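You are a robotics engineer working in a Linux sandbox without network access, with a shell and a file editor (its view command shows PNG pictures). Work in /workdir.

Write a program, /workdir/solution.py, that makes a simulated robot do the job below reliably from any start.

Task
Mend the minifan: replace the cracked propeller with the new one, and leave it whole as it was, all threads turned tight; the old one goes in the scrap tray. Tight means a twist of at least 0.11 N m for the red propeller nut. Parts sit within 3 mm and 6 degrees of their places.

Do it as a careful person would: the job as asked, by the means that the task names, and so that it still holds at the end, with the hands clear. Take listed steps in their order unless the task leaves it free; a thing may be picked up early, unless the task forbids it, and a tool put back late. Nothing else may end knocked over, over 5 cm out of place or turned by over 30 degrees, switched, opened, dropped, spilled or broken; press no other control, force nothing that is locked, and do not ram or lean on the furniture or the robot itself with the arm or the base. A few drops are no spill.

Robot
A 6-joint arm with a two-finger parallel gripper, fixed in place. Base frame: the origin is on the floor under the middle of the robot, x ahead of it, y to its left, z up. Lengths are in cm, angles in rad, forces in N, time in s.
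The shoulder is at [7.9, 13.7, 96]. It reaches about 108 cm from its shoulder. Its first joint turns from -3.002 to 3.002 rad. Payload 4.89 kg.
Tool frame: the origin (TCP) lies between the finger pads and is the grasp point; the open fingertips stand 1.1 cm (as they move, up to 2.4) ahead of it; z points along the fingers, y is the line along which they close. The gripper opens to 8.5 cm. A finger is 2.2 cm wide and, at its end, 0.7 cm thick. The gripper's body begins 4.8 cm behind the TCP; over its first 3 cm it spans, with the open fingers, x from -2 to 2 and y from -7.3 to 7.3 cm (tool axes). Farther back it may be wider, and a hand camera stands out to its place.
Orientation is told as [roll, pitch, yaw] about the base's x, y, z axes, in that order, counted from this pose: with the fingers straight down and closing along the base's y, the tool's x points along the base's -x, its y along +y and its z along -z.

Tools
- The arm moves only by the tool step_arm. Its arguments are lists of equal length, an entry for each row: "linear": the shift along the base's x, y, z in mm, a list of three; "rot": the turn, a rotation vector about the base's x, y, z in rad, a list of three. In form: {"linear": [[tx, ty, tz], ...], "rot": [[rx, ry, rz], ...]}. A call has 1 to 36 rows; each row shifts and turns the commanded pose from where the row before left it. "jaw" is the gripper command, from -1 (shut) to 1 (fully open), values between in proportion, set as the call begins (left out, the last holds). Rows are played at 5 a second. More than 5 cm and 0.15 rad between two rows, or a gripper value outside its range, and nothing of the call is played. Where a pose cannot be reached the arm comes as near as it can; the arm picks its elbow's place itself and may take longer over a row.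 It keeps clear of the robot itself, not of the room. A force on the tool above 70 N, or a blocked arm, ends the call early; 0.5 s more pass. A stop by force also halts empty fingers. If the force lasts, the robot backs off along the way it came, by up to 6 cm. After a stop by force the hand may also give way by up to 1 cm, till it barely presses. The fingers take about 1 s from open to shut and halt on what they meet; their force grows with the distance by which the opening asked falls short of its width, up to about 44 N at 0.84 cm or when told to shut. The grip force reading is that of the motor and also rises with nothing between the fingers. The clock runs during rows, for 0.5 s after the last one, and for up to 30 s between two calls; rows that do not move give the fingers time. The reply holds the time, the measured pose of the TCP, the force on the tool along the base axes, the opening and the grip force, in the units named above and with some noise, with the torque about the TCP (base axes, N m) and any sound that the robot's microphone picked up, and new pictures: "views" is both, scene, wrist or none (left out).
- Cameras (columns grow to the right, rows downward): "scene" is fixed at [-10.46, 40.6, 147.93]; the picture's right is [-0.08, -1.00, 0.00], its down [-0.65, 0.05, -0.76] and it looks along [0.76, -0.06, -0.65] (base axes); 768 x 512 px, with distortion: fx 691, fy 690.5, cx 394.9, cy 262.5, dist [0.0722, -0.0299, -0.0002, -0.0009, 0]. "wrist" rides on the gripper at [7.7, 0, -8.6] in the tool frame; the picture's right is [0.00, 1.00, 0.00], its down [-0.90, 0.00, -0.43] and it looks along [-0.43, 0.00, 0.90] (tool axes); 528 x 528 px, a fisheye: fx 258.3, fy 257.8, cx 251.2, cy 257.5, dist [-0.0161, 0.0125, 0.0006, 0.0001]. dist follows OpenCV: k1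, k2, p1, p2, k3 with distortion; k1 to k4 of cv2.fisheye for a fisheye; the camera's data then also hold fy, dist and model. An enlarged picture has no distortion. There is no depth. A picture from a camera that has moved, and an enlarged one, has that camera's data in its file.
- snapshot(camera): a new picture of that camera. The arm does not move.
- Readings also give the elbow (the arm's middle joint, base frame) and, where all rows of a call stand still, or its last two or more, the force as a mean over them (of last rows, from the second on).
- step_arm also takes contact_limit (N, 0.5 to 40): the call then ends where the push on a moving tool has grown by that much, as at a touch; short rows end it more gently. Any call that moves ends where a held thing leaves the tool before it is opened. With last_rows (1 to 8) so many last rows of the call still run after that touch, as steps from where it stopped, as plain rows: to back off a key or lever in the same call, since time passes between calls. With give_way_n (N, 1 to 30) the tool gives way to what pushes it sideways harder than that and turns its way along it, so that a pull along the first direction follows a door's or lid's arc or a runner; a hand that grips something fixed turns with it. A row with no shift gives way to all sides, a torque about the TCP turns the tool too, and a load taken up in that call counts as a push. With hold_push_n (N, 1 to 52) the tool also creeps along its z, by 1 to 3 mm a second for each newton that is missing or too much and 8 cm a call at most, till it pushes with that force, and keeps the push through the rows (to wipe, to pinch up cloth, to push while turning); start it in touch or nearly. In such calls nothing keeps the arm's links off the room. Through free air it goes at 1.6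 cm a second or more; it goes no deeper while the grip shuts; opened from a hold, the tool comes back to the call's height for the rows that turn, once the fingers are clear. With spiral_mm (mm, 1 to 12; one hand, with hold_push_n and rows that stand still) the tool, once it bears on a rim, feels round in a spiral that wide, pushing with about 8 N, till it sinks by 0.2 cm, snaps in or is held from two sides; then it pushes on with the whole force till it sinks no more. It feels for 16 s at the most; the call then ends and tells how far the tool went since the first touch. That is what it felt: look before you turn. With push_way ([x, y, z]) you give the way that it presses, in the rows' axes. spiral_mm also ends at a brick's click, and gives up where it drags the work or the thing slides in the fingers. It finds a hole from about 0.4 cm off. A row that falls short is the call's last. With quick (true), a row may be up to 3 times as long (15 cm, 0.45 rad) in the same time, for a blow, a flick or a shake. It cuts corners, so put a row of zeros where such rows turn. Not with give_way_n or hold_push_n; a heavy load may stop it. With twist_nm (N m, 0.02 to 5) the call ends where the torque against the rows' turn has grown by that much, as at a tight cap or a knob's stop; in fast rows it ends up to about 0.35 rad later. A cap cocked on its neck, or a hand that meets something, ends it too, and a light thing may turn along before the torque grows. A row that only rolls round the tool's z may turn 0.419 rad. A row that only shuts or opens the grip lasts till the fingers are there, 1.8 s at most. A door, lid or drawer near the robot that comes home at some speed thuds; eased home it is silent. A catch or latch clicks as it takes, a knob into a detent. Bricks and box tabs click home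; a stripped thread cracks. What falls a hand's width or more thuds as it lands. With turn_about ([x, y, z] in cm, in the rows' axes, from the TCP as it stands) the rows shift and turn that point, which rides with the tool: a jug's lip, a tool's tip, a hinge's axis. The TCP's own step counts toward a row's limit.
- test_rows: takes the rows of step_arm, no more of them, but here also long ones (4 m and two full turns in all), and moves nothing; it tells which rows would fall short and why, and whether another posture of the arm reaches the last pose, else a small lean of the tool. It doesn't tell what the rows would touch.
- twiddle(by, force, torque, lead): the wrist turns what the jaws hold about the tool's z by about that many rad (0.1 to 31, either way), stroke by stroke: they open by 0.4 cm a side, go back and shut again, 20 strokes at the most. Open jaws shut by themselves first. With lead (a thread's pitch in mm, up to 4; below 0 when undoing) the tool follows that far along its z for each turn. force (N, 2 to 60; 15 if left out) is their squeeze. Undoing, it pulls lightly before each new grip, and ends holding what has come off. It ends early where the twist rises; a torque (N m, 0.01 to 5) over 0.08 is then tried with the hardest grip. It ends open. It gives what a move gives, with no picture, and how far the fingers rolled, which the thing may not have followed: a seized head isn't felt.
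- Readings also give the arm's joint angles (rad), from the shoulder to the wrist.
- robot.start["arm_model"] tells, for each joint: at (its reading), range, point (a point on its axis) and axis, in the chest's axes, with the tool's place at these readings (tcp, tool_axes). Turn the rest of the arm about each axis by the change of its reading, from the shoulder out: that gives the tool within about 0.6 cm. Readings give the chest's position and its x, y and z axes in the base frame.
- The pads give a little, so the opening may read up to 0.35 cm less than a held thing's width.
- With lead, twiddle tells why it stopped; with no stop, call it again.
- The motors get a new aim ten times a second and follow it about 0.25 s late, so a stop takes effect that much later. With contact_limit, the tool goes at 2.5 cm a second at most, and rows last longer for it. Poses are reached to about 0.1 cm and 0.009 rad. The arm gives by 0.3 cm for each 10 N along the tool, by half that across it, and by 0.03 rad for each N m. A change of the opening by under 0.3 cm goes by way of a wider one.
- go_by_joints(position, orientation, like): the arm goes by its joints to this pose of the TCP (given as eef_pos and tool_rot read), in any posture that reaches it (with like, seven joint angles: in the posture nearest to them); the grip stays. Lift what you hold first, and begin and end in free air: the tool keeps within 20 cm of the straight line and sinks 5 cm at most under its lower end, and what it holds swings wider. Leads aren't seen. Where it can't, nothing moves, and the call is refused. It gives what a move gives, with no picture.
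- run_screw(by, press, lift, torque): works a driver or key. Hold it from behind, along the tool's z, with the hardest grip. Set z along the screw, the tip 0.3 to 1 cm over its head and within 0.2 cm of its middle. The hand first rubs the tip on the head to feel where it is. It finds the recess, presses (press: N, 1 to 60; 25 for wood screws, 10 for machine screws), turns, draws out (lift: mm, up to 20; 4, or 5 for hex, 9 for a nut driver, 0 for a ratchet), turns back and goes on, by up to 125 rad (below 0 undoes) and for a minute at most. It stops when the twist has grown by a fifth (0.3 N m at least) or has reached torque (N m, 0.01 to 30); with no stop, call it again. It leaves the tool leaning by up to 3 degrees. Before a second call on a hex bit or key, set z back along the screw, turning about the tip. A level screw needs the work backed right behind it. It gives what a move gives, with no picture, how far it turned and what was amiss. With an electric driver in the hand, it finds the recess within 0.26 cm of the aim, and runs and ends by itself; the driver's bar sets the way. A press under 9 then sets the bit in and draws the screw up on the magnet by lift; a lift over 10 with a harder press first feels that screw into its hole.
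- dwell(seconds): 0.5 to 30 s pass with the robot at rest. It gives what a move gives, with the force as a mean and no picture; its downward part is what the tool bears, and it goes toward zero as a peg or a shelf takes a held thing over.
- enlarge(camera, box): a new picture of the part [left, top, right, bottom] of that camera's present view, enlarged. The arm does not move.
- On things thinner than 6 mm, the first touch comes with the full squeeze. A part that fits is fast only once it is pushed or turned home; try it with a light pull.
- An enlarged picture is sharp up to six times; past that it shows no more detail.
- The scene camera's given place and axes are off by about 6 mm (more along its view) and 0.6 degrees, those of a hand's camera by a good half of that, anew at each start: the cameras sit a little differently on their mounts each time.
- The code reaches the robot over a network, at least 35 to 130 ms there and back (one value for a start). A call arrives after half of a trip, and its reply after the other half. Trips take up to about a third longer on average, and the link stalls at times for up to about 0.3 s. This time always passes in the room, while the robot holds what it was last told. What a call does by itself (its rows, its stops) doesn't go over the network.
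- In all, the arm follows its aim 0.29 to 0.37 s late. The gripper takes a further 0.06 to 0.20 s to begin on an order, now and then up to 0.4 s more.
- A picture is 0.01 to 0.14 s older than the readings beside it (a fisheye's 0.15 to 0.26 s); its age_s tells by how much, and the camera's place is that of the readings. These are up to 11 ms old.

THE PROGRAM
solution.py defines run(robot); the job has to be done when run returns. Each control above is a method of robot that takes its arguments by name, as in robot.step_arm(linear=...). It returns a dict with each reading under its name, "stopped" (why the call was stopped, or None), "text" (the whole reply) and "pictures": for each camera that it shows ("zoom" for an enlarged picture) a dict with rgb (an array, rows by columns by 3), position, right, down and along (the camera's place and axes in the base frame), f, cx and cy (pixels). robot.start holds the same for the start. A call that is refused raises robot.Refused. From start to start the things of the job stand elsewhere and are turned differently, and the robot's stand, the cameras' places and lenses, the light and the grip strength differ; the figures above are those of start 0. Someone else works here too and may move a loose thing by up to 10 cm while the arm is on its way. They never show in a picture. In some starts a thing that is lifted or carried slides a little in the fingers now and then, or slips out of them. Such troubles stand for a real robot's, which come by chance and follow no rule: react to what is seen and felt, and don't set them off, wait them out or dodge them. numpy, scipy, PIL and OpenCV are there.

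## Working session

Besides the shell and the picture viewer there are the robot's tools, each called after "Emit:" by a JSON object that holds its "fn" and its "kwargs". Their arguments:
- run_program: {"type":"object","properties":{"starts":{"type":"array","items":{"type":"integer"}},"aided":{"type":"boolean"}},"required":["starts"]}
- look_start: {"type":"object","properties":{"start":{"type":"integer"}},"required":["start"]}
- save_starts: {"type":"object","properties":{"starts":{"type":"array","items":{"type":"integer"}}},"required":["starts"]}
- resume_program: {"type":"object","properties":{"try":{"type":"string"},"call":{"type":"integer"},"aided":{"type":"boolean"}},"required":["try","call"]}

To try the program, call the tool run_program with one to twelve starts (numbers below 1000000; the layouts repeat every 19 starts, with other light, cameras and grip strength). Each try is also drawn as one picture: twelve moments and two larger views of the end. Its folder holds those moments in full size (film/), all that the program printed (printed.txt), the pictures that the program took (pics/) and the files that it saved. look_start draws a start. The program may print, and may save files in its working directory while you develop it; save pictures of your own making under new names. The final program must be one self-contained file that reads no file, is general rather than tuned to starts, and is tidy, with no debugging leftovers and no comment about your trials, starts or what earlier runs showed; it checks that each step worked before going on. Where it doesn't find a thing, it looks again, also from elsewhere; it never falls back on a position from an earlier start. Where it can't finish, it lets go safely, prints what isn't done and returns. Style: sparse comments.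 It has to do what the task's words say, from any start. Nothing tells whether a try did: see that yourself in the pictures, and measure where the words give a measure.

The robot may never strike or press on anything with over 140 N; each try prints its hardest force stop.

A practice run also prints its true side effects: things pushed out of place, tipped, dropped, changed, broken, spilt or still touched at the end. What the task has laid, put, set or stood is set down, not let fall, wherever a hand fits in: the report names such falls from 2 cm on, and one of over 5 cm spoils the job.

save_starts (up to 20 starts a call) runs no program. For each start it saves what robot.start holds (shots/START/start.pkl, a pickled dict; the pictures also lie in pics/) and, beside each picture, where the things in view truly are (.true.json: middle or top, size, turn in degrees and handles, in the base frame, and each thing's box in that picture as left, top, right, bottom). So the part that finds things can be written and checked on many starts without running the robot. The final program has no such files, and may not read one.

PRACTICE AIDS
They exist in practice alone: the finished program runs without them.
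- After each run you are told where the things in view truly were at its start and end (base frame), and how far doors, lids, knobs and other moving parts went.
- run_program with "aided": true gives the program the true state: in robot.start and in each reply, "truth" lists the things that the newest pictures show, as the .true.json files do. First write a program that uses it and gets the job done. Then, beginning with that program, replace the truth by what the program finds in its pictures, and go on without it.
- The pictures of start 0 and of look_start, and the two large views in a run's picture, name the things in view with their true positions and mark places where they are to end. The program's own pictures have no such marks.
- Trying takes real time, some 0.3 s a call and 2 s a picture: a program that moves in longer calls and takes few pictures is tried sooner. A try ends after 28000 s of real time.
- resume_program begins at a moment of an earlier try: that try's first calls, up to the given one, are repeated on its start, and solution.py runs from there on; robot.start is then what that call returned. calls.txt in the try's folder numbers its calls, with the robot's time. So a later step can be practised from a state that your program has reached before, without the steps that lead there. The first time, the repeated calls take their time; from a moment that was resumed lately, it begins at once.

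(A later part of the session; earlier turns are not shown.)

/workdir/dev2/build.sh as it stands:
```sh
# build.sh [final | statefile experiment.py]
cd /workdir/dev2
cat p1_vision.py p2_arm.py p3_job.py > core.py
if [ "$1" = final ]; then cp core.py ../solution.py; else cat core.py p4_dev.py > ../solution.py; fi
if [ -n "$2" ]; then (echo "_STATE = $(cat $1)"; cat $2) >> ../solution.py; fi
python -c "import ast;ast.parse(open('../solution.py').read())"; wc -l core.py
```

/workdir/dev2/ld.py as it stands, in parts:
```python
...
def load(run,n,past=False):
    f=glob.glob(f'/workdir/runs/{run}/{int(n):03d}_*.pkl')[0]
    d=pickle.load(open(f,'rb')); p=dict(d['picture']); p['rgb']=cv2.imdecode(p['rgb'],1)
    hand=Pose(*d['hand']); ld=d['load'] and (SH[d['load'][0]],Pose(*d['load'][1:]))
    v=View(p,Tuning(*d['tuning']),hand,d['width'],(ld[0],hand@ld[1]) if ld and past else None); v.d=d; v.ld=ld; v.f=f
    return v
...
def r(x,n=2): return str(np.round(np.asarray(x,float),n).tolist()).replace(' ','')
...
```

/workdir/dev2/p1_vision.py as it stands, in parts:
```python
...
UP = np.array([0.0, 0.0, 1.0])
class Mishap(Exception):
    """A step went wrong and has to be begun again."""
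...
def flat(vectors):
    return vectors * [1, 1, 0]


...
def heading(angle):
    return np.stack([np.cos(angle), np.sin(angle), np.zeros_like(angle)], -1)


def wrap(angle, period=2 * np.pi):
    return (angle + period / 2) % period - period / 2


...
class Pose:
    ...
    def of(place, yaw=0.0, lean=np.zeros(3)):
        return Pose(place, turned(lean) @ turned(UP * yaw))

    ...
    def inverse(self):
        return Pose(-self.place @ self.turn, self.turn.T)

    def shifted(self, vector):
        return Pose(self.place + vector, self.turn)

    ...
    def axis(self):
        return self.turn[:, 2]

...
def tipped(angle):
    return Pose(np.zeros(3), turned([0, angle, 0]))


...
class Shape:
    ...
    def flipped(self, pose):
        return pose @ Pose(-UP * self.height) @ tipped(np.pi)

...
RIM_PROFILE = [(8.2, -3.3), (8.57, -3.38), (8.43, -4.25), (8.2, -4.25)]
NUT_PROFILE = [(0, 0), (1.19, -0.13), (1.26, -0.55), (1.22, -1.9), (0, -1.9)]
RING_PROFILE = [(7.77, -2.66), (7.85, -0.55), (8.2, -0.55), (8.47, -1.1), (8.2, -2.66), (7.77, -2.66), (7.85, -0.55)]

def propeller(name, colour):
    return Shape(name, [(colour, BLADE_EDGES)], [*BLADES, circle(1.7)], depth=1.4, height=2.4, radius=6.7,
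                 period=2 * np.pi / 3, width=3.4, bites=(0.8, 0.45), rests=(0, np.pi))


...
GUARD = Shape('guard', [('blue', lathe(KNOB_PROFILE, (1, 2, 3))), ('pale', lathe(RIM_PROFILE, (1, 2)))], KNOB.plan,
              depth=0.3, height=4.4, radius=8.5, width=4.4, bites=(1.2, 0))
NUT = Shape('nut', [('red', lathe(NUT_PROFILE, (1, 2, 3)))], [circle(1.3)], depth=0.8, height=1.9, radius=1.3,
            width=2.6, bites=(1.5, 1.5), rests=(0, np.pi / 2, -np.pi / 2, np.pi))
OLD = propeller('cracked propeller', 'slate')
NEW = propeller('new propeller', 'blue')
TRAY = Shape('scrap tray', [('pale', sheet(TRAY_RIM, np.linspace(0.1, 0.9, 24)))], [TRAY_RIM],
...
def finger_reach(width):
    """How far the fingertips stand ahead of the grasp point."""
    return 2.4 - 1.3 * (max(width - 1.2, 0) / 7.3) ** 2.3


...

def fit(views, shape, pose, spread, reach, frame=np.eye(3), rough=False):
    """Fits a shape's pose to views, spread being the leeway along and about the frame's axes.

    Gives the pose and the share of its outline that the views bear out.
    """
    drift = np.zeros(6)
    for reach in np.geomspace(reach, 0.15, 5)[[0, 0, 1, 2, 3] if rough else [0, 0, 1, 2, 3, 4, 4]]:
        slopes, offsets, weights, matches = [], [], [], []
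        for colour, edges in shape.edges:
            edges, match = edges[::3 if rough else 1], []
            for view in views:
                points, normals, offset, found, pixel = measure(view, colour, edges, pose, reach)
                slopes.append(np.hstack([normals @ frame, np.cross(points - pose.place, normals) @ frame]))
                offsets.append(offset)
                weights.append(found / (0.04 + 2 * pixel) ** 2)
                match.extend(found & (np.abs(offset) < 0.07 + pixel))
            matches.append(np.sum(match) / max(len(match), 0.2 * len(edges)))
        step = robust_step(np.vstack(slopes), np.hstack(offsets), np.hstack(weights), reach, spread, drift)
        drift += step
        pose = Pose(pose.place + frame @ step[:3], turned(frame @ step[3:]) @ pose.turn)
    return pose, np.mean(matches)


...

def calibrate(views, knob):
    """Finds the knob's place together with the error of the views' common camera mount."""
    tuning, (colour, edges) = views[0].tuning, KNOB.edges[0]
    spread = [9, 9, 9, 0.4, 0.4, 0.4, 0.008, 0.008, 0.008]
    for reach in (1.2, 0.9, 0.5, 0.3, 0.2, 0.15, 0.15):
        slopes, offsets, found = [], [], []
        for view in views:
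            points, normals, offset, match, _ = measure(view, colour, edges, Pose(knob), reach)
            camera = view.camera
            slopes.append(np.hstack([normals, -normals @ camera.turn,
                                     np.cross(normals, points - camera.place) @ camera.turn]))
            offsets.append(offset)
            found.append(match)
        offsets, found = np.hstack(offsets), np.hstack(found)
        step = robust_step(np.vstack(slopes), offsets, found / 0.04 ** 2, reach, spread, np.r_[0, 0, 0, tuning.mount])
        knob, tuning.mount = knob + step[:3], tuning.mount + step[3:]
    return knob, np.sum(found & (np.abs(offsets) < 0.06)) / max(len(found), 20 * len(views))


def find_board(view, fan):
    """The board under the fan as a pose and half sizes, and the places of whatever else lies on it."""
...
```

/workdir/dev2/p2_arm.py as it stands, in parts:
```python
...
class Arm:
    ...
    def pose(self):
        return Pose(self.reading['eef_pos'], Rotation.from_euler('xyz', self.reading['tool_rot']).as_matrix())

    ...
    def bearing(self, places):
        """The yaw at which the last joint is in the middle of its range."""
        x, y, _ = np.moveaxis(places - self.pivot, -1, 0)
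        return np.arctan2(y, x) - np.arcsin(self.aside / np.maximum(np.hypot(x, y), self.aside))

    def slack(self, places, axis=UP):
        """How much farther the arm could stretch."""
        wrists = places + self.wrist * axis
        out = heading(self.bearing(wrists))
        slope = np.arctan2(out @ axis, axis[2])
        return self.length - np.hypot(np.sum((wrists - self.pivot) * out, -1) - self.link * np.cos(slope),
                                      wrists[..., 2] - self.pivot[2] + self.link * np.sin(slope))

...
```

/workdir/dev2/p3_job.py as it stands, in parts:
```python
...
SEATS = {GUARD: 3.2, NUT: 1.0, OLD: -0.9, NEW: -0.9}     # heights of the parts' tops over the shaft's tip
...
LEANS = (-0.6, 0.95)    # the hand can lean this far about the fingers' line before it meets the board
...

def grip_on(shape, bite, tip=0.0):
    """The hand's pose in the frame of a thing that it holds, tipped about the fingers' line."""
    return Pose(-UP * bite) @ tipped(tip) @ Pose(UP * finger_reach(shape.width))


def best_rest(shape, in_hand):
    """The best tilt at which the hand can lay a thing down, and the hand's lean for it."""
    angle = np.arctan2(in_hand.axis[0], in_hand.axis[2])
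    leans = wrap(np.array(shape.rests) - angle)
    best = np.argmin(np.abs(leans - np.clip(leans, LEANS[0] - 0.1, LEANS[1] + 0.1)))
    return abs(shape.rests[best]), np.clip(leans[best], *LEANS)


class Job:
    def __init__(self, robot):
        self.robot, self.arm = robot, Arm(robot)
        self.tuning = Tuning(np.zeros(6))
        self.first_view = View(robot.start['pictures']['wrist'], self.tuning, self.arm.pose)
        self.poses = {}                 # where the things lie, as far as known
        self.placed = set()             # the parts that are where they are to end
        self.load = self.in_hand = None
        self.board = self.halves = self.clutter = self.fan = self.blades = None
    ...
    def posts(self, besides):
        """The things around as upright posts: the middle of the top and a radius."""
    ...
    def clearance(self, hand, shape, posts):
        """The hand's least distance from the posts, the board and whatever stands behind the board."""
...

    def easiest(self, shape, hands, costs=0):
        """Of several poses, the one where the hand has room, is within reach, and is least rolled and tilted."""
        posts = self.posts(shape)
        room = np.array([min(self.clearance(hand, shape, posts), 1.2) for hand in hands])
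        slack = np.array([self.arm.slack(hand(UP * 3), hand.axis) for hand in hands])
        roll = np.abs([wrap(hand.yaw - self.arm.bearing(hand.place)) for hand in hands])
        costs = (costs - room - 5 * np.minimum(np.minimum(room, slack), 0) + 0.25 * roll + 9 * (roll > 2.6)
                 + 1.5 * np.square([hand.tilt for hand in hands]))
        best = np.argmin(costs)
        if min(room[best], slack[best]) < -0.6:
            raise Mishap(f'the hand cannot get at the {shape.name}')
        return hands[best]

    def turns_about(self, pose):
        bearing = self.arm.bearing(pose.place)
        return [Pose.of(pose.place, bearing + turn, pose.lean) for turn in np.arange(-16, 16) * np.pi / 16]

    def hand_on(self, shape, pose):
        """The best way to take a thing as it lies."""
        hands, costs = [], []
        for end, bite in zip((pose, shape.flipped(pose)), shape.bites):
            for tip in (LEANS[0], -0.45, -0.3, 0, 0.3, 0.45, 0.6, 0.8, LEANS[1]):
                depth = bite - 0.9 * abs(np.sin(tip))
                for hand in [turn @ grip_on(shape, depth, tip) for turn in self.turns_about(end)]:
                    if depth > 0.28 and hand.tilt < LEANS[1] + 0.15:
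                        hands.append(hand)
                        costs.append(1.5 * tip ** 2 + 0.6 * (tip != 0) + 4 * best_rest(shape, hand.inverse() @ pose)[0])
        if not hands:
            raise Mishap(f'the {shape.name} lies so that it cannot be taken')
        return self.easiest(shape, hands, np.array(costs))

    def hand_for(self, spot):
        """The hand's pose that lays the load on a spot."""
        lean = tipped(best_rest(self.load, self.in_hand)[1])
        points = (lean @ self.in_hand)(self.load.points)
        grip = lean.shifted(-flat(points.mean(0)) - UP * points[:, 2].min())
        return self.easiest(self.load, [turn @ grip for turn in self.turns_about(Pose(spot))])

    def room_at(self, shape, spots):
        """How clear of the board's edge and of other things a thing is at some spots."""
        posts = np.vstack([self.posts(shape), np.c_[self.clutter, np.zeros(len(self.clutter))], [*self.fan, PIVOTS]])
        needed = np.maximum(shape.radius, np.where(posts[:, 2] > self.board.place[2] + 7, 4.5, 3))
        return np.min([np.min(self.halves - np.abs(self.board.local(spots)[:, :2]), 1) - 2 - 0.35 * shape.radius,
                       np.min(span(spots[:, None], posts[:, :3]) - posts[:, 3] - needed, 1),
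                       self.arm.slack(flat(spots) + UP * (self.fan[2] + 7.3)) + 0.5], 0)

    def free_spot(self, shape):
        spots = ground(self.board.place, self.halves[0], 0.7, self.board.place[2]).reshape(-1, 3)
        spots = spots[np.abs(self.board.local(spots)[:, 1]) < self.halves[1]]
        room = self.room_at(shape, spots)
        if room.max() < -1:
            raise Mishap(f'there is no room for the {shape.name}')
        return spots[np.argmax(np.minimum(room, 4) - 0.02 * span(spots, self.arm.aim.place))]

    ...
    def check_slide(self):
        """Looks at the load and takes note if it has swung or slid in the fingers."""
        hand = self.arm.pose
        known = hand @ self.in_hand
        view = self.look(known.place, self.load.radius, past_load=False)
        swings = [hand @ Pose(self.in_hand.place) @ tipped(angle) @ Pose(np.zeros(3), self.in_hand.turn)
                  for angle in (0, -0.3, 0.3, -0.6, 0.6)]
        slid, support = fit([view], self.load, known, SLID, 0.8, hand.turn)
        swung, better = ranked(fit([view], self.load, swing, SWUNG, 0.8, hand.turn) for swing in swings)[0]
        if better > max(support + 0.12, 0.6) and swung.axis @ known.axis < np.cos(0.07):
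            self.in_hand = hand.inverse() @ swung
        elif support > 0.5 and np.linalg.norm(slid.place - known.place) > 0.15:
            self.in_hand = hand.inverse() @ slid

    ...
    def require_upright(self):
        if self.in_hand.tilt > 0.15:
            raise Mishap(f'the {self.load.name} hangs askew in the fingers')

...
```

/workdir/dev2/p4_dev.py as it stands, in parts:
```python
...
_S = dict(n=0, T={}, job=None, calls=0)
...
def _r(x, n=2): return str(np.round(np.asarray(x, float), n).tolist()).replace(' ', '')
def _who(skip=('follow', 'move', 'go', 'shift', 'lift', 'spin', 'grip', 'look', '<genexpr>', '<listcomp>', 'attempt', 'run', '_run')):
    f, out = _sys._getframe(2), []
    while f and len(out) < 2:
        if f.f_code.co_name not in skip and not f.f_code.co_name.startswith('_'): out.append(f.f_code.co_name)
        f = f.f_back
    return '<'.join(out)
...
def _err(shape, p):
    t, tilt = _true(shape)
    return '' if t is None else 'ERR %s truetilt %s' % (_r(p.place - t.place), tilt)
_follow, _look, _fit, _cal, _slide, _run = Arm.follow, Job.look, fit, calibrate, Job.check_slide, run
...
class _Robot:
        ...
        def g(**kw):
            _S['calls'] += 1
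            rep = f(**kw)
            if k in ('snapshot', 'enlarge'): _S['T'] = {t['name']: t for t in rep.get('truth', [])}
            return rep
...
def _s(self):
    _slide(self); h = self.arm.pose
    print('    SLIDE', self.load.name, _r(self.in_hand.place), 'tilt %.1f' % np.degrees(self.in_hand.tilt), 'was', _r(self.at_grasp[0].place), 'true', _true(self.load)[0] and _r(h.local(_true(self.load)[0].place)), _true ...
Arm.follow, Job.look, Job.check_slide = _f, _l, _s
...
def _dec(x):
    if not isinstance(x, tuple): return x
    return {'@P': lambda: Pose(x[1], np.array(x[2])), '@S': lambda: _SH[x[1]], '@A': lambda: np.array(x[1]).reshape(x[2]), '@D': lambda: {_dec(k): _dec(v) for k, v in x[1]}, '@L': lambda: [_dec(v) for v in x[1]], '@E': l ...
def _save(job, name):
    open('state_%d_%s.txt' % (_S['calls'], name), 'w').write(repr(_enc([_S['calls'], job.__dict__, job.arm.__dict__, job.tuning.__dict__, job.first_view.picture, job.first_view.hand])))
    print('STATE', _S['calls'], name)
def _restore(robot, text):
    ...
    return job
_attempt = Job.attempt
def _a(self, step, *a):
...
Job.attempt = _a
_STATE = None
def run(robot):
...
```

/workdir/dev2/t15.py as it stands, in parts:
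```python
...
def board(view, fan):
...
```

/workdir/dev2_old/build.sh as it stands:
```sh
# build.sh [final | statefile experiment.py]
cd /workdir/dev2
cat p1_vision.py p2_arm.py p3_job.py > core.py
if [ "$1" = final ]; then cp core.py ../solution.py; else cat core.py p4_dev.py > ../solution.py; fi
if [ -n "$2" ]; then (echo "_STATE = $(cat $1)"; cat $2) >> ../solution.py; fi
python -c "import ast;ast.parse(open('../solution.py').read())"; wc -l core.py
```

View /tmp/m1.png

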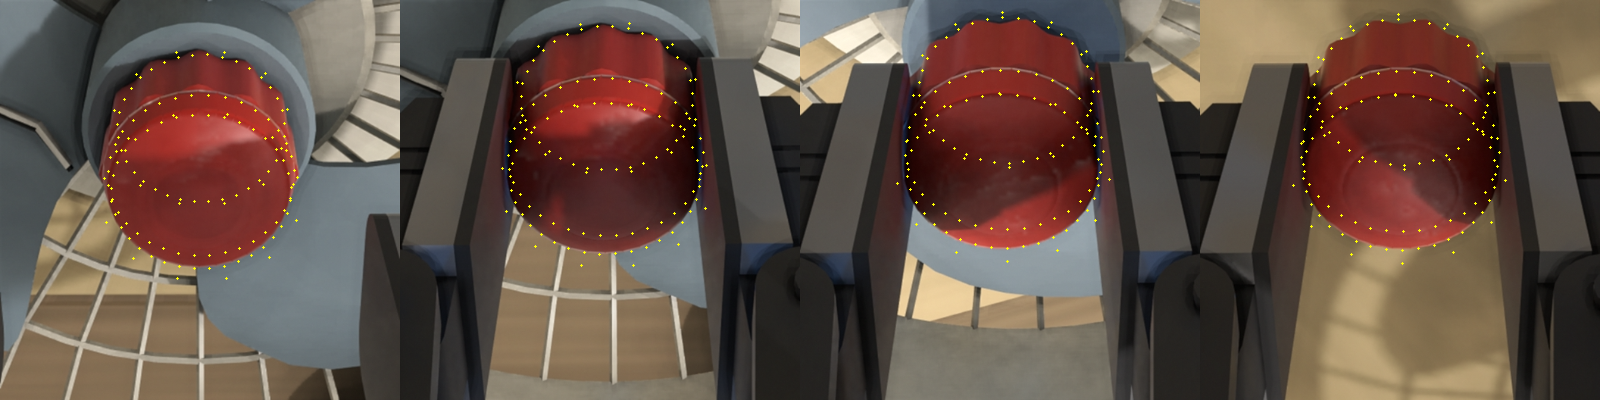

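```bash
cd /workdir/dev2 && python - <<'E'
s=open('p1_vision.py').read()
s=s.replace("[(0, 0), (1.19, -0.13), (1.26, -0.55), (1.22, -1.9), (0, -1.9)]","[(0, 0), (1.18, -0.17), (1.28, -0.58), (1.23, -1.9), (0, -1.9)]")
open('p1_vision.py','w').write(s)
s=open('p3_job.py').read()
s=s.replace("better > max(support + 0.12, 0.6) and swung.axis @ known.axis < np.cos(0.07)","better > max(support + 0.08, 0.6) and swung.axis @ known.axis < np.cos(0.08)")
s=s.replace("if self.in_hand.tilt > 0.15:","if self.in_hand.tilt > 0.06:")
open('p3_job.py','w').write(s)
s=open('p4_dev.py').read()
a=s.index("def fit(views"); b=s.index("def calibrate")
s=s[:a]+'''def fit(views, shape, pose, spread, *a, **k):
    p, q = _fit(views, shape, pose, spread, *a, **k)
    if _who().split('<')[0] not in ('knob_guesses', 'uncover_old', 'fit_any_way_up', 'check_slide', 'survey') and (q > 0.4 or 'spot_on' not in _who()):
        print('    fit', _who(), shape.name, _r(p.place), 'moved', _r(p.place - pose.place), 'tilt %.1f q %.2f' % (np.degrees(p.tilt), q), _err(shape, p))
    return p, q
_any = fit_any_way_up
def fit_any_way_up(views, shape, pose):
    p, q = _any(views, shape, pose)
    print('    ANY', _who(), shape.name, _r(p.place), 'from', _r(pose.place, 1), 'axis', _r(p.axis), 'tilt %.1f q %.2f' % (np.degrees(p.tilt), q), _err(shape, p))
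    return p, q
'''+s[b:]
s=s.replace("""    _slide(self); h = self.arm.pose
""","""    was = self.in_hand; _slide(self); h = self.arm.pose
""").replace("_r(self.at_grasp[0].place)","_r(was.place)")
a=s.index("_attempt = Job.attempt"); b=s.index("_STATE = None")
s=s[:a]+'''def _wrap(name):
    f = getattr(Job, name)
    def _w(self, *a):
        _save(self, name); return f(self, *a)
    setattr(Job, name, _w)
for _n in ('mend', 'uncover_old', 'scrap_old', 'mount_new', 'start_nut', 'tighten_nut', 'mount_guard', 'withdraw'): _wrap(_n)
'''+s[b:]
s=s.replace("'attempt', 'run'","'persist', 'ranked', 'mend', '<module>', 'run'")
s=s.replace("def _save(job, name):\n","def _save(job, name):\n    if _STATE and not _S.get('keep'): return print('STATE', _S['calls'], name)\n")
s=s.replace("    if not isinstance(x, tuple): return x","    if not isinstance(x, tuple): return x")
open('p4_dev.py','w').write(s)
E
sh build.sh; cat > u6.py <<'E'
from ld import *
import types
# offline check of planning functions
d=pickle.load(open('/workdir/shots/10/start.pkl','rb'))
rob=types.SimpleNamespace(start=d); j=Job(rob)
v=load('011_start10',2); j.fan=np.array([51.1,78.0,84.0]); j.board,j.halves,j.clutter=find_board(v,j.fan)
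print(r(j.board.place),j.board.yaw,j.halves,len(j.clutter))
j.poses={s:Pose(j.fan+UP*SEATS[s]) for s in (NUT,NEW)}
def show(sh,p):
    t0=time.time()
    try:
        h=j.hand_on(sh,p); ih=h.inverse()@p
        print(sh.name,'hand',r(h.place),'roll %.2f tilt %.0f'%(wrap(h.yaw-j.arm.bearing(h.place)),np.degrees(h.tilt)),'in-hand tilt %.0f'%np.degrees(ih.tilt),'clear %.2f slack %.1f'%(j.clearance(h,sh,j.posts(sh)),j.arm.slack(h(UP*3),h.axis)),'rest',r(best_rest(sh,ih)),'%.1fs'%(time.time()-t0))
        j.load,j.in_hand,j.arm.aim=sh,ih,h; s=j.free_spot(sh); g=j.hand_for(s); print('   ceiling %.1f'%j.ceiling,'spot',r(s),'hand',r(g.place),'roll %.2f tilt %.0f'%(wrap(g.yaw-j.arm.bearing(g.place)),np.degrees(g.tilt)),'thing',r((g@ih).place),'%.0f'%np.degrees((g@ih).tilt),'clear %.2f'%j.clearance(g,sh,j.posts(sh)),'%.1fs'%(time.time()-t0)); j.load=None
    except Mishap as m: print(m)
show(GUARD,Pose(j.fan+UP*3.2)); show(NUT,Pose(j.fan+UP*1))
show(GUARD,Pose.of([39.29,81.24,82.22],0,np.radians([-12,-47.4,0])))
for y in (0,1,2,3,4,5): show(NUT,Pose.of([66,58,74.2],y)@tipped(np.pi/2)@Pose(UP*.95))
show(NUT,Pose.of([66,58,72.9],0)@tipped(np.pi))
show(OLD,Pose.of([66,58,72.9],0)@tipped(np.pi))
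show(NUT,Pose.of(j.fan+[7,-7,-9.2],0)); show(NUT,Pose.of(j.fan+[-6.5,-6.5,-9.2],0))
del j.poses[NEW]
show(NUT,Pose.of(j.fan+[3,-3,-4],1)@tipped(np.pi/2)@Pose(UP*.95))
E
python u6.py
```

```text
1149 core.py
[55.32,71.22,72.9] 2.3507300165306386 [41.07533264 12.57124233] 80
guard hand [51.1,78.0,88.2] roll 0.00 tilt 0 in-hand tilt 0 clear 2.11 slack 0.3 rest [0.0,0.0] 0.4s
   ceiling 91.3 spot [77.24,48.34,72.9] hand [77.24,48.34,78.3] roll 0.00 tilt 0 thing [77.24,48.34,77.3] 0 clear 5.60 0.9s
nut hand [51.1,78.0,85.87] roll 0.00 tilt 0 in-hand tilt 0 clear 0.71 slack 0.8 rest [0.0,0.0] 0.3s
   ceiling 91.3 spot [68.14,49.74,72.9] hand [68.14,49.74,75.67] roll 0.00 tilt 0 thing [68.14,49.74,74.8] 0 clear 2.97 0.5s
guard hand [38.56,81.43,82.88] roll -0.01 tilt 49 in-hand tilt 0 clear 1.13 slack 5.2 rest [0.0,0.0] 0.3s
   ceiling 95.6 spot [75.14,46.24,72.9] hand [75.14,46.24,78.3] roll -0.00 tilt 0 thing [75.14,46.24,77.3] 0 clear 5.60 0.5s
nut hand [64.44,58.05,76.13] roll -0.61 tilt 36 in-hand tilt 126 clear 3.05 slack 19.4 rest [1.57,-0.6] 0.2s
   ceiling 91.3 spot [68.14,49.74,72.9] hand [66.76,48.98,76.18] roll -0.00 tilt 34 thing [68.92,50.18,74.2] 91 clear 3.20 0.4s
nut hand [65.16,56.68,76.13] roll 0.40 tilt 36 in-hand tilt 126 clear 3.08 slack 24.8 rest [1.57,-0.6] 0.2s
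   ceiling 91.3 spot [68.14,49.74,72.9] hand [66.76,48.98,76.18] roll 0.00 tilt 34 thing [68.92,50.18,74.2] 91 clear 3.20 0.3s
nut hand [66.7,56.6,76.13] roll 1.40 tilt 36 in-hand tilt 126 clear 3.03 slack 12.7 rest [1.57,-0.6] 0.2s
   ceiling 91.3 spot [68.14,49.74,72.9] hand [66.76,48.98,76.18] roll 0.00 tilt 34 thing [68.92,50.18,74.2] 91 clear 3.20 0.4s
nut hand [64.45,58.17,76.13] roll -0.77 tilt 36 in-hand tilt 54 clear 3.03 slack 18.5 rest [0.0,0.95] 0.1s
   ceiling 91.3 spot [68.14,49.74,72.9] hand [69.65,48.54,75.41] roll -1.16 tilt 54 thing [68.14,49.74,74.8] 0 clear 2.04 0.3s
nut hand [65.06,56.75,76.13] roll 0.24 tilt 36 in-hand tilt 54 clear 2.93 slack 25.0 rest [0.0,0.95] 0.1s
   ceiling 91.3 spot [68.14,49.74,72.9] hand [69.65,48.54,75.41] roll -1.16 tilt 54 thing [68.14,49.74,74.8] 0 clear 2.04 0.3s
nut hand [66.6,56.55,76.12] roll 1.24 tilt 36 in-hand tilt 54 clear 2.84 slack 13.9 rest [0.0,0.95] 0.2s
   ceiling 91.3 spot [68.14,49.74,72.9] hand [69.65,48.54,75.41] roll -1.16 tilt 54 thing [68.14,49.74,74.8] 0 clear 2.04 0.3s
nut hand [64.9,57.24,75.76] roll 0.00 tilt 34 in-hand tilt 146 clear 2.79 slack 24.2 rest [1.57,0.95] 0.5s
   ceiling 91.3 spot [68.14,49.74,72.9] hand [69.66,48.53,75.59] roll -1.16 tilt 54 thing [67.44,50.3,74.2] 91 clear 2.22 0.6s
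cracked propeller hand [66.0,58.0,77.17] roll 0.00 tilt 0 in-hand tilt 180 clear 4.47 slack 8.9 rest [3.14,0.0] 0.4s
   ceiling 91.3 spot [74.44,48.34,72.9] hand [74.44,48.34,77.17] roll 0.00 tilt 0 thing [74.44,48.34,72.9] 180 clear 4.47 0.8s
nut hand [59.05,70.05,75.76] roll -1.56 tilt 34 in-hand tilt 34 clear 0.65 slack 5.5 rest [0.0,0.6] 0.5s
   ceiling 91.3 spot [68.14,49.74,72.9] hand [69.43,49.37,75.76] roll -0.77 tilt 34 thing [68.14,49.74,74.8] 0 clear 2.79 0.6s
nut hand [43.82,70.82,73.93] roll -0.20 tilt 26 in-hand tilt 26 clear 0.01 slack 22.7 rest [0.0,-0.45] 0.3s
   ceiling 91.3 spot [68.14,49.74,72.9] hand [67.24,49.24,73.93] roll 0.00 tilt 26 thing [68.14,49.74,74.8] 0 clear 1.07 0.5s
the hand cannot get at the nut
```

```bash
cd /workdir/dev2 && python - <<'E'
s=open('p1_vision.py').read()
s=s.replace("def propeller(name, colour):","def propeller(name, colour, rests):").replace("rests=(0, np.pi))","rests=rests)")
s=s.replace("propeller('cracked propeller', 'slate')","propeller('cracked propeller', 'slate', (0, np.pi))").replace("propeller('new propeller', 'blue')","propeller('new propeller', 'blue', (0,))")
open('p1_vision.py','w').write(s)
s=open('p3_job.py').read()
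a=s.index("def grip_on"); b=s.index("class Job")
s=s[:a]+'''def grip_on(shape, bite, tip=0.0):
    """The hand's pose in the frame of a thing that it holds, tipped about the fingers' line."""
    return Pose(-UP * bite) @ tipped(tip) @ Pose(UP * (finger_reach(shape.width) - max(abs(tip) - LEANS[1], 0)))


def best_rest(shape, in_hand):
    """The best tilt at which the hand can lay a thing down (inf for none), and the hand's lean for it."""
    angle = np.arctan2(in_hand.axis[0], in_hand.axis[2])
    for rest in shape.rests:
        if LEANS[0] - 0.1 < wrap(rest - angle) < LEANS[1] + 0.1:
            return abs(rest), np.clip(wrap(rest - angle), *LEANS)
    return np.inf, np.clip(-angle, *LEANS)


'''+s[b:]
a=s.index("    def hand_on"); b=s.index("    def room_at")
s=s[:a]+'''    def hand_on(self, shape, pose):
        """The best way to take a thing as it lies."""
        hands, costs = [], []
        for end, bite in zip((pose, shape.flipped(pose)), shape.bites):
            for tip in (0, -0.3, 0.3, -0.45, 0.45, -0.6, 0.6, 0.8, 0.95, -1.3, 1.3, -1.6, 1.6):
                depth = bite - 0.9 * abs(np.sin(tip))
                for hand in [turn @ grip_on(shape, depth, tip) for turn in self.turns_about(end)]:
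                    rest, _ = best_rest(shape, hand.inverse() @ pose)
                    if depth > 0.28 and hand.tilt < 1.1 and rest < np.inf:
                        hands.append(hand)
                        costs.append(min(1.5 * tip ** 2, 1.4) + 0.6 * (tip != 0) + 3 * rest)
        if not hands:
            raise Mishap(f'the {shape.name} lies so that it cannot be taken')
        return self.easiest(shape, hands, costs)

    def hand_for(self, spot):
        """The hand's pose that lays the load on a spot; on its side, it is laid with its top toward the arm."""
        lean = tipped(best_rest(self.load, self.in_hand)[1])
        points = (lean @ self.in_hand)(self.load.points)
        grip = lean.shifted(-flat(points.mean(0)) - UP * points[:, 2].min())
        hands, out = [turn @ grip for turn in self.turns_about(Pose(spot))], heading(self.arm.bearing(spot))
        return self.easiest(self.load, hands, [3 * max((hand @ self.in_hand).axis @ out, -0.3) for hand in hands])

'''+s[b:]
s=s.replace("def easiest(self, shape, hands, costs=0):","def easiest(self, shape, hands, costs):").replace("costs = (costs - room","costs = (np.array(costs) - room")
open('p3_job.py','w').write(s)
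E
sh build.sh; python u6.py | cut -c1-150
```

```text
1152 core.py
[55.32,71.22,72.9] 2.3507300165306386 [41.07533264 12.57124233] 80
guard hand [51.1,78.0,88.2] roll 0.00 tilt 0 in-hand tilt 0 clear 2.11 slack 0.3 rest [0.0,0.0] 0.2s
   ceiling 91.3 spot [77.24,48.34,72.9] hand [77.24,48.34,78.3] roll 0.00 tilt 0 thing [77.24,48.34,77.3] 0 clear 5.60 0.7s
nut hand [51.1,78.0,85.87] roll 0.00 tilt 0 in-hand tilt 0 clear 0.71 slack 0.8 rest [0.0,0.0] 0.6s
   ceiling 91.3 spot [68.14,49.74,72.9] hand [68.14,49.74,75.67] roll 0.00 tilt 0 thing [68.14,49.74,74.8] 0 clear 2.97 0.9s
guard hand [38.56,81.43,82.88] roll -0.01 tilt 49 in-hand tilt 0 clear 1.13 slack 5.2 rest [0.0,0.0] 0.4s
   ceiling 95.6 spot [75.14,46.24,72.9] hand [75.14,46.24,78.3] roll -0.00 tilt 0 thing [75.14,46.24,77.3] 0 clear 5.60 0.7s
nut hand [66.3,57.98,75.92] roll -0.61 tilt 2 in-hand tilt 92 clear 3.18 slack 9.6 rest [1.57,-0.03] 0.3s
   ceiling 91.3 spot [68.14,49.74,72.9] hand [68.17,49.5,75.92] roll -1.96 tilt 2 thing [68.24,48.85,74.2] 90 clear 3.22 0.5s
nut hand [66.17,58.25,75.92] roll 0.39 tilt 2 in-hand tilt 92 clear 3.20 slack 9.5 rest [1.57,-0.03] 0.3s
   ceiling 91.3 spot [68.14,49.74,72.9] hand [68.17,49.5,75.92] roll -1.96 tilt 2 thing [68.24,48.85,74.2] 90 clear 3.22 0.5s
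nut hand [65.86,58.27,75.92] roll 1.39 tilt 2 in-hand tilt 92 clear 3.20 slack 9.4 rest [1.57,-0.03] 0.3s
   ceiling 91.3 spot [68.14,49.74,72.9] hand [68.17,49.5,75.92] roll -1.96 tilt 2 thing [68.24,48.85,74.2] 90 clear 3.22 0.5s
nut hand [64.45,58.17,76.13] roll -0.77 tilt 36 in-hand tilt 54 clear 3.03 slack 18.5 rest [0.0,0.95] 0.1s
   ceiling 91.3 spot [68.14,49.74,72.9] hand [69.65,48.54,75.41] roll -1.16 tilt 54 thing [68.14,49.74,74.8] 0 clear 2.04 0.3s
nut hand [65.06,56.75,76.13] roll 0.24 tilt 36 in-hand tilt 54 clear 2.93 slack 25.0 rest [0.0,0.95] 0.1s
   ceiling 91.3 spot [68.14,49.74,72.9] hand [69.65,48.54,75.41] roll -1.16 tilt 54 thing [68.14,49.74,74.8] 0 clear 2.04 0.3s
nut hand [66.6,56.55,76.12] roll 1.24 tilt 36 in-hand tilt 54 clear 2.84 slack 13.9 rest [0.0,0.95] 0.2s
   ceiling 91.3 spot [68.14,49.74,72.9] hand [69.65,48.54,75.41] roll -1.16 tilt 54 thing [68.14,49.74,74.8] 0 clear 2.04 0.3s
nut hand [64.9,57.24,75.76] roll 0.00 tilt 34 in-hand tilt 146 clear 2.79 slack 24.2 rest [1.57,0.95] 0.3s
   ceiling 91.3 spot [68.14,49.74,72.9] hand [69.66,48.53,75.59] roll -1.16 tilt 54 thing [67.44,50.3,74.2] 91 clear 2.22 0.4s
cracked propeller hand [66.0,58.0,77.17] roll 0.00 tilt 0 in-hand tilt 180 clear 4.47 slack 8.9 rest [3.14,0.0] 0.2s
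   ceiling 91.3 spot [74.44,48.34,72.9] hand [74.44,48.34,77.17] roll 0.00 tilt 0 thing [74.44,48.34,72.9] 180 clear 4.47 0.4s
nut hand [59.05,70.05,75.76] roll -1.56 tilt 34 in-hand tilt 34 clear 0.65 slack 5.5 rest [0.0,0.6] 0.3s
   ceiling 91.3 spot [68.14,49.74,72.9] hand [69.43,49.37,75.76] roll -0.77 tilt 34 thing [68.14,49.74,74.8] 0 clear 2.79 0.4s
nut hand [43.82,70.82,73.93] roll -0.20 tilt 26 in-hand tilt 26 clear 0.01 slack 22.7 rest [0.0,-0.45] 0.6s
   ceiling 91.3 spot [68.14,49.74,72.9] hand [67.24,49.24,73.93] roll 0.00 tilt 26 thing [68.14,49.74,74.8] 0 clear 1.07 0.7s
nut hand [52.94,74.72,81.76] roll 0.20 tilt 29 in-hand tilt 106 clear -0.18 slack 10.2 rest [1.57,-0.27] 0.1s
   ceiling 91.3 spot [68.14,49.74,72.9] hand [68.04,50.65,76.14] roll -1.97 tilt 16 thing [68.24,48.85,74.2] 90 clear 3.38 0.2s
```

Emit:
{"fn": "run_program", "kwargs": {"starts": [5], "aided": true}}

```text
start 5: the program ran to its end; ended at 478 s after 260 calls; force stops 0; side effects: none; picture: runs/013_start5/film.png
truly, at the start (base frame, cm): new propeller middle [60.5, 42.0, 74.1], turned 142.0 degrees; red propeller nut middle [51.3, 64.0, 84.1], turned -45.0 degrees; small wire guard middle [51.3, 64.0, 85.0], turned -45.0 degrees; cracked propeller middle [51.2, 63.6, 81.9], turned -45.0 degrees; scrap tray top [77.4, 35.0, 73.3], turned -45.0 degrees
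truly, at the end (base frame, cm): new propeller middle [51.0, 64.3, 81.9], turned -165.0 degrees; red propeller nut middle [51.3, 64.0, 84.1], turned 41.0 degrees; small wire guard middle [51.3, 64.0, 85.0], turned -18.0 degrees; cracked propeller middle [77.1, 34.6, 74.5], turned -73.0 degrees; scrap tray top [77.4, 35.0, 73.3], turned -45.0 degrees; desk minifan middle [51.3, 64.0, 78.4], turned -45.0 degrees; repair board middle [54.8, 57.6, 72.4], turned -45.0 degrees; steel parts dish middle [57.3, 81.3, 73.3], turned -45.0 degrees
truly, parts that move: left table drawer slides from 0 (shut) to 300 (open) mm: 0 at the start, 0 to 0 on the way, 0 at the end; right table drawer slides from 0 (shut) to 300 (open) mm: 0 at the start, 0 to 0 on the way, 0 at the end; rim ring clip turns from 0 (shut) to 80 (open) degrees: 80 at the start, 80 to 80 on the way, 80 at the end
2 e[0.03,-0.02,-0.04] F[0.3,0.5,0.6] T-0.02 w5.98  
 446.2 grasp<fetch n5 c [36.27,73.99,78.29] y0.62 e[0.05,0.05,0.04] F[0.4,-0.4,1.5] T0.01 w5.98  
 448.7 grasp<fetch n1 j [36.26,73.94,78.31] y0.63 e[0.04,-0.0,0.06] F[0.5,0.1,0.4] T0.02 w4.32  
 449.6 fetch<bring_to_fan n1  [36.35,73.98,78.9] y0.63 e[0.12,0.04,0.04] F[-0.1,0.5,-0.6] T-0.01 w4.32  
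 450.8 fetch<bring_to_fan n3  [34.64,75.03,80.81] y0.63 e[0.02,0.01,0.0] F[-0.7,0.5,-0.4] T-0.04 w4.32  
 452.3 fetch<bring_to_fan n4  [34.58,75.04,91.32] y0.63 e[-0.04,0.02,0.0] F[1.1,0.3,-0.5] T0.00 w4.32  
 454.1 travel<bring_to_fan n6  [38.5,76.79,91.33] y1.00 e[-0.04,0.05,0.01] F[-1.0,-0.6,-0.6] T0.02 w4.32  
  PIC 42 bring_to_fan<mount_guard
    fit bring_to_fan<mount_guard fan [51.19,63.95,83.99] moved [-0.06,-0.04,0.0] tilt 0.0 q 0.68 ERR [-0.11,-0.05,-0.01] truetilt 0
 456.5 travel<bring_to_fan n8  [51.41,63.88,91.15] y0.78 e[0.14,-0.14,-0.0] F[-0.4,0.7,-0.6] T0.03 w4.32  
  PIC 43 check_slide<bring_to_fan
    SLIDE guard [-0.03,0.0,-1.06] tilt 0.2 was [-0.03,0.0,-1.06] true [0.01,0.02,-0.95] 0
 458.3 travel<bring_to_fan n4  [51.39,63.89,91.21] y0.78 e[0.12,-0.13,0.06] F[1.0,-0.4,-0.5] T-0.01 w4.32  
 464.0 lower<mount_guard n24 c [51.28,64.04,88.2] y0.78 e[0.01,0.02,0.55] F[-2.6,0.0,0.0] T0.01 w4.32 row 24: the force on the tool heard: snap
 465.3 release<mount_guard n1 j [51.4,63.97,88.21] y0.78 e[0.13,-0.05,0.01] F[0.2,-0.1,1.2] T0.02 w6.05  
 466.7 release<mount_guard n4  [51.32,63.96,91.2] y0.78 e[0.0,-0.05,-0.0] F[-0.1,-1.2,-0.8] T0.01 w6.05  
 469.2 travel<close_views n9  [51.31,63.97,93.18] y0.08 e[0.06,-0.02,-0.01] F[0.2,-0.4,0.0] T0.02 w6.05  
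  PIC 44 close_views<inspect
 472.7 travel<close_views n14  [51.3,64.06,93.15] y1.48 e[0.05,0.07,-0.04] F[-0.3,0.1,0.0] T-0.03 w6.05  
  PIC 45 close_views<inspect
    ANY inspect<confirm_seated guard [51.29,63.97,87.17] from [51.2,64.0,87.2] axis [-0.0,-0.01,1.0] tilt 0.4 q 0.85 ERR [-0.01,-0.03,-0.03] truetilt 0
    fit inspect<confirm_seated guard [51.3,63.99,87.15] moved [0.01,0.02,-0.02] tilt 0.0 q 0.84 ERR [0.0,-0.01,-0.05] truetilt 0
 475.4 travel<confirm_fan n9 j [51.35,63.98,91.18] y0.79 e[0.1,-0.01,-0.11] F[1.3,0.2,-1.3] T0.00 w8.52  
  PIC 46 confirm_fan<confirm_seated
    fit confirm_fan<confirm_seated fan [51.2,63.93,83.99] moved [-0.05,-0.06,0.0] tilt 0.0 q 0.51 ERR [-0.1,-0.07,-0.01] truetilt 0
STATE 259 withdraw
 477.8 travel<withdraw n8 j [40.63,53.44,103.15] y0.79 e[0.01,0.04,-0.14] F[-1.1,0.6,0.0] T0.01 w8.52  
The minifan is mended.
```

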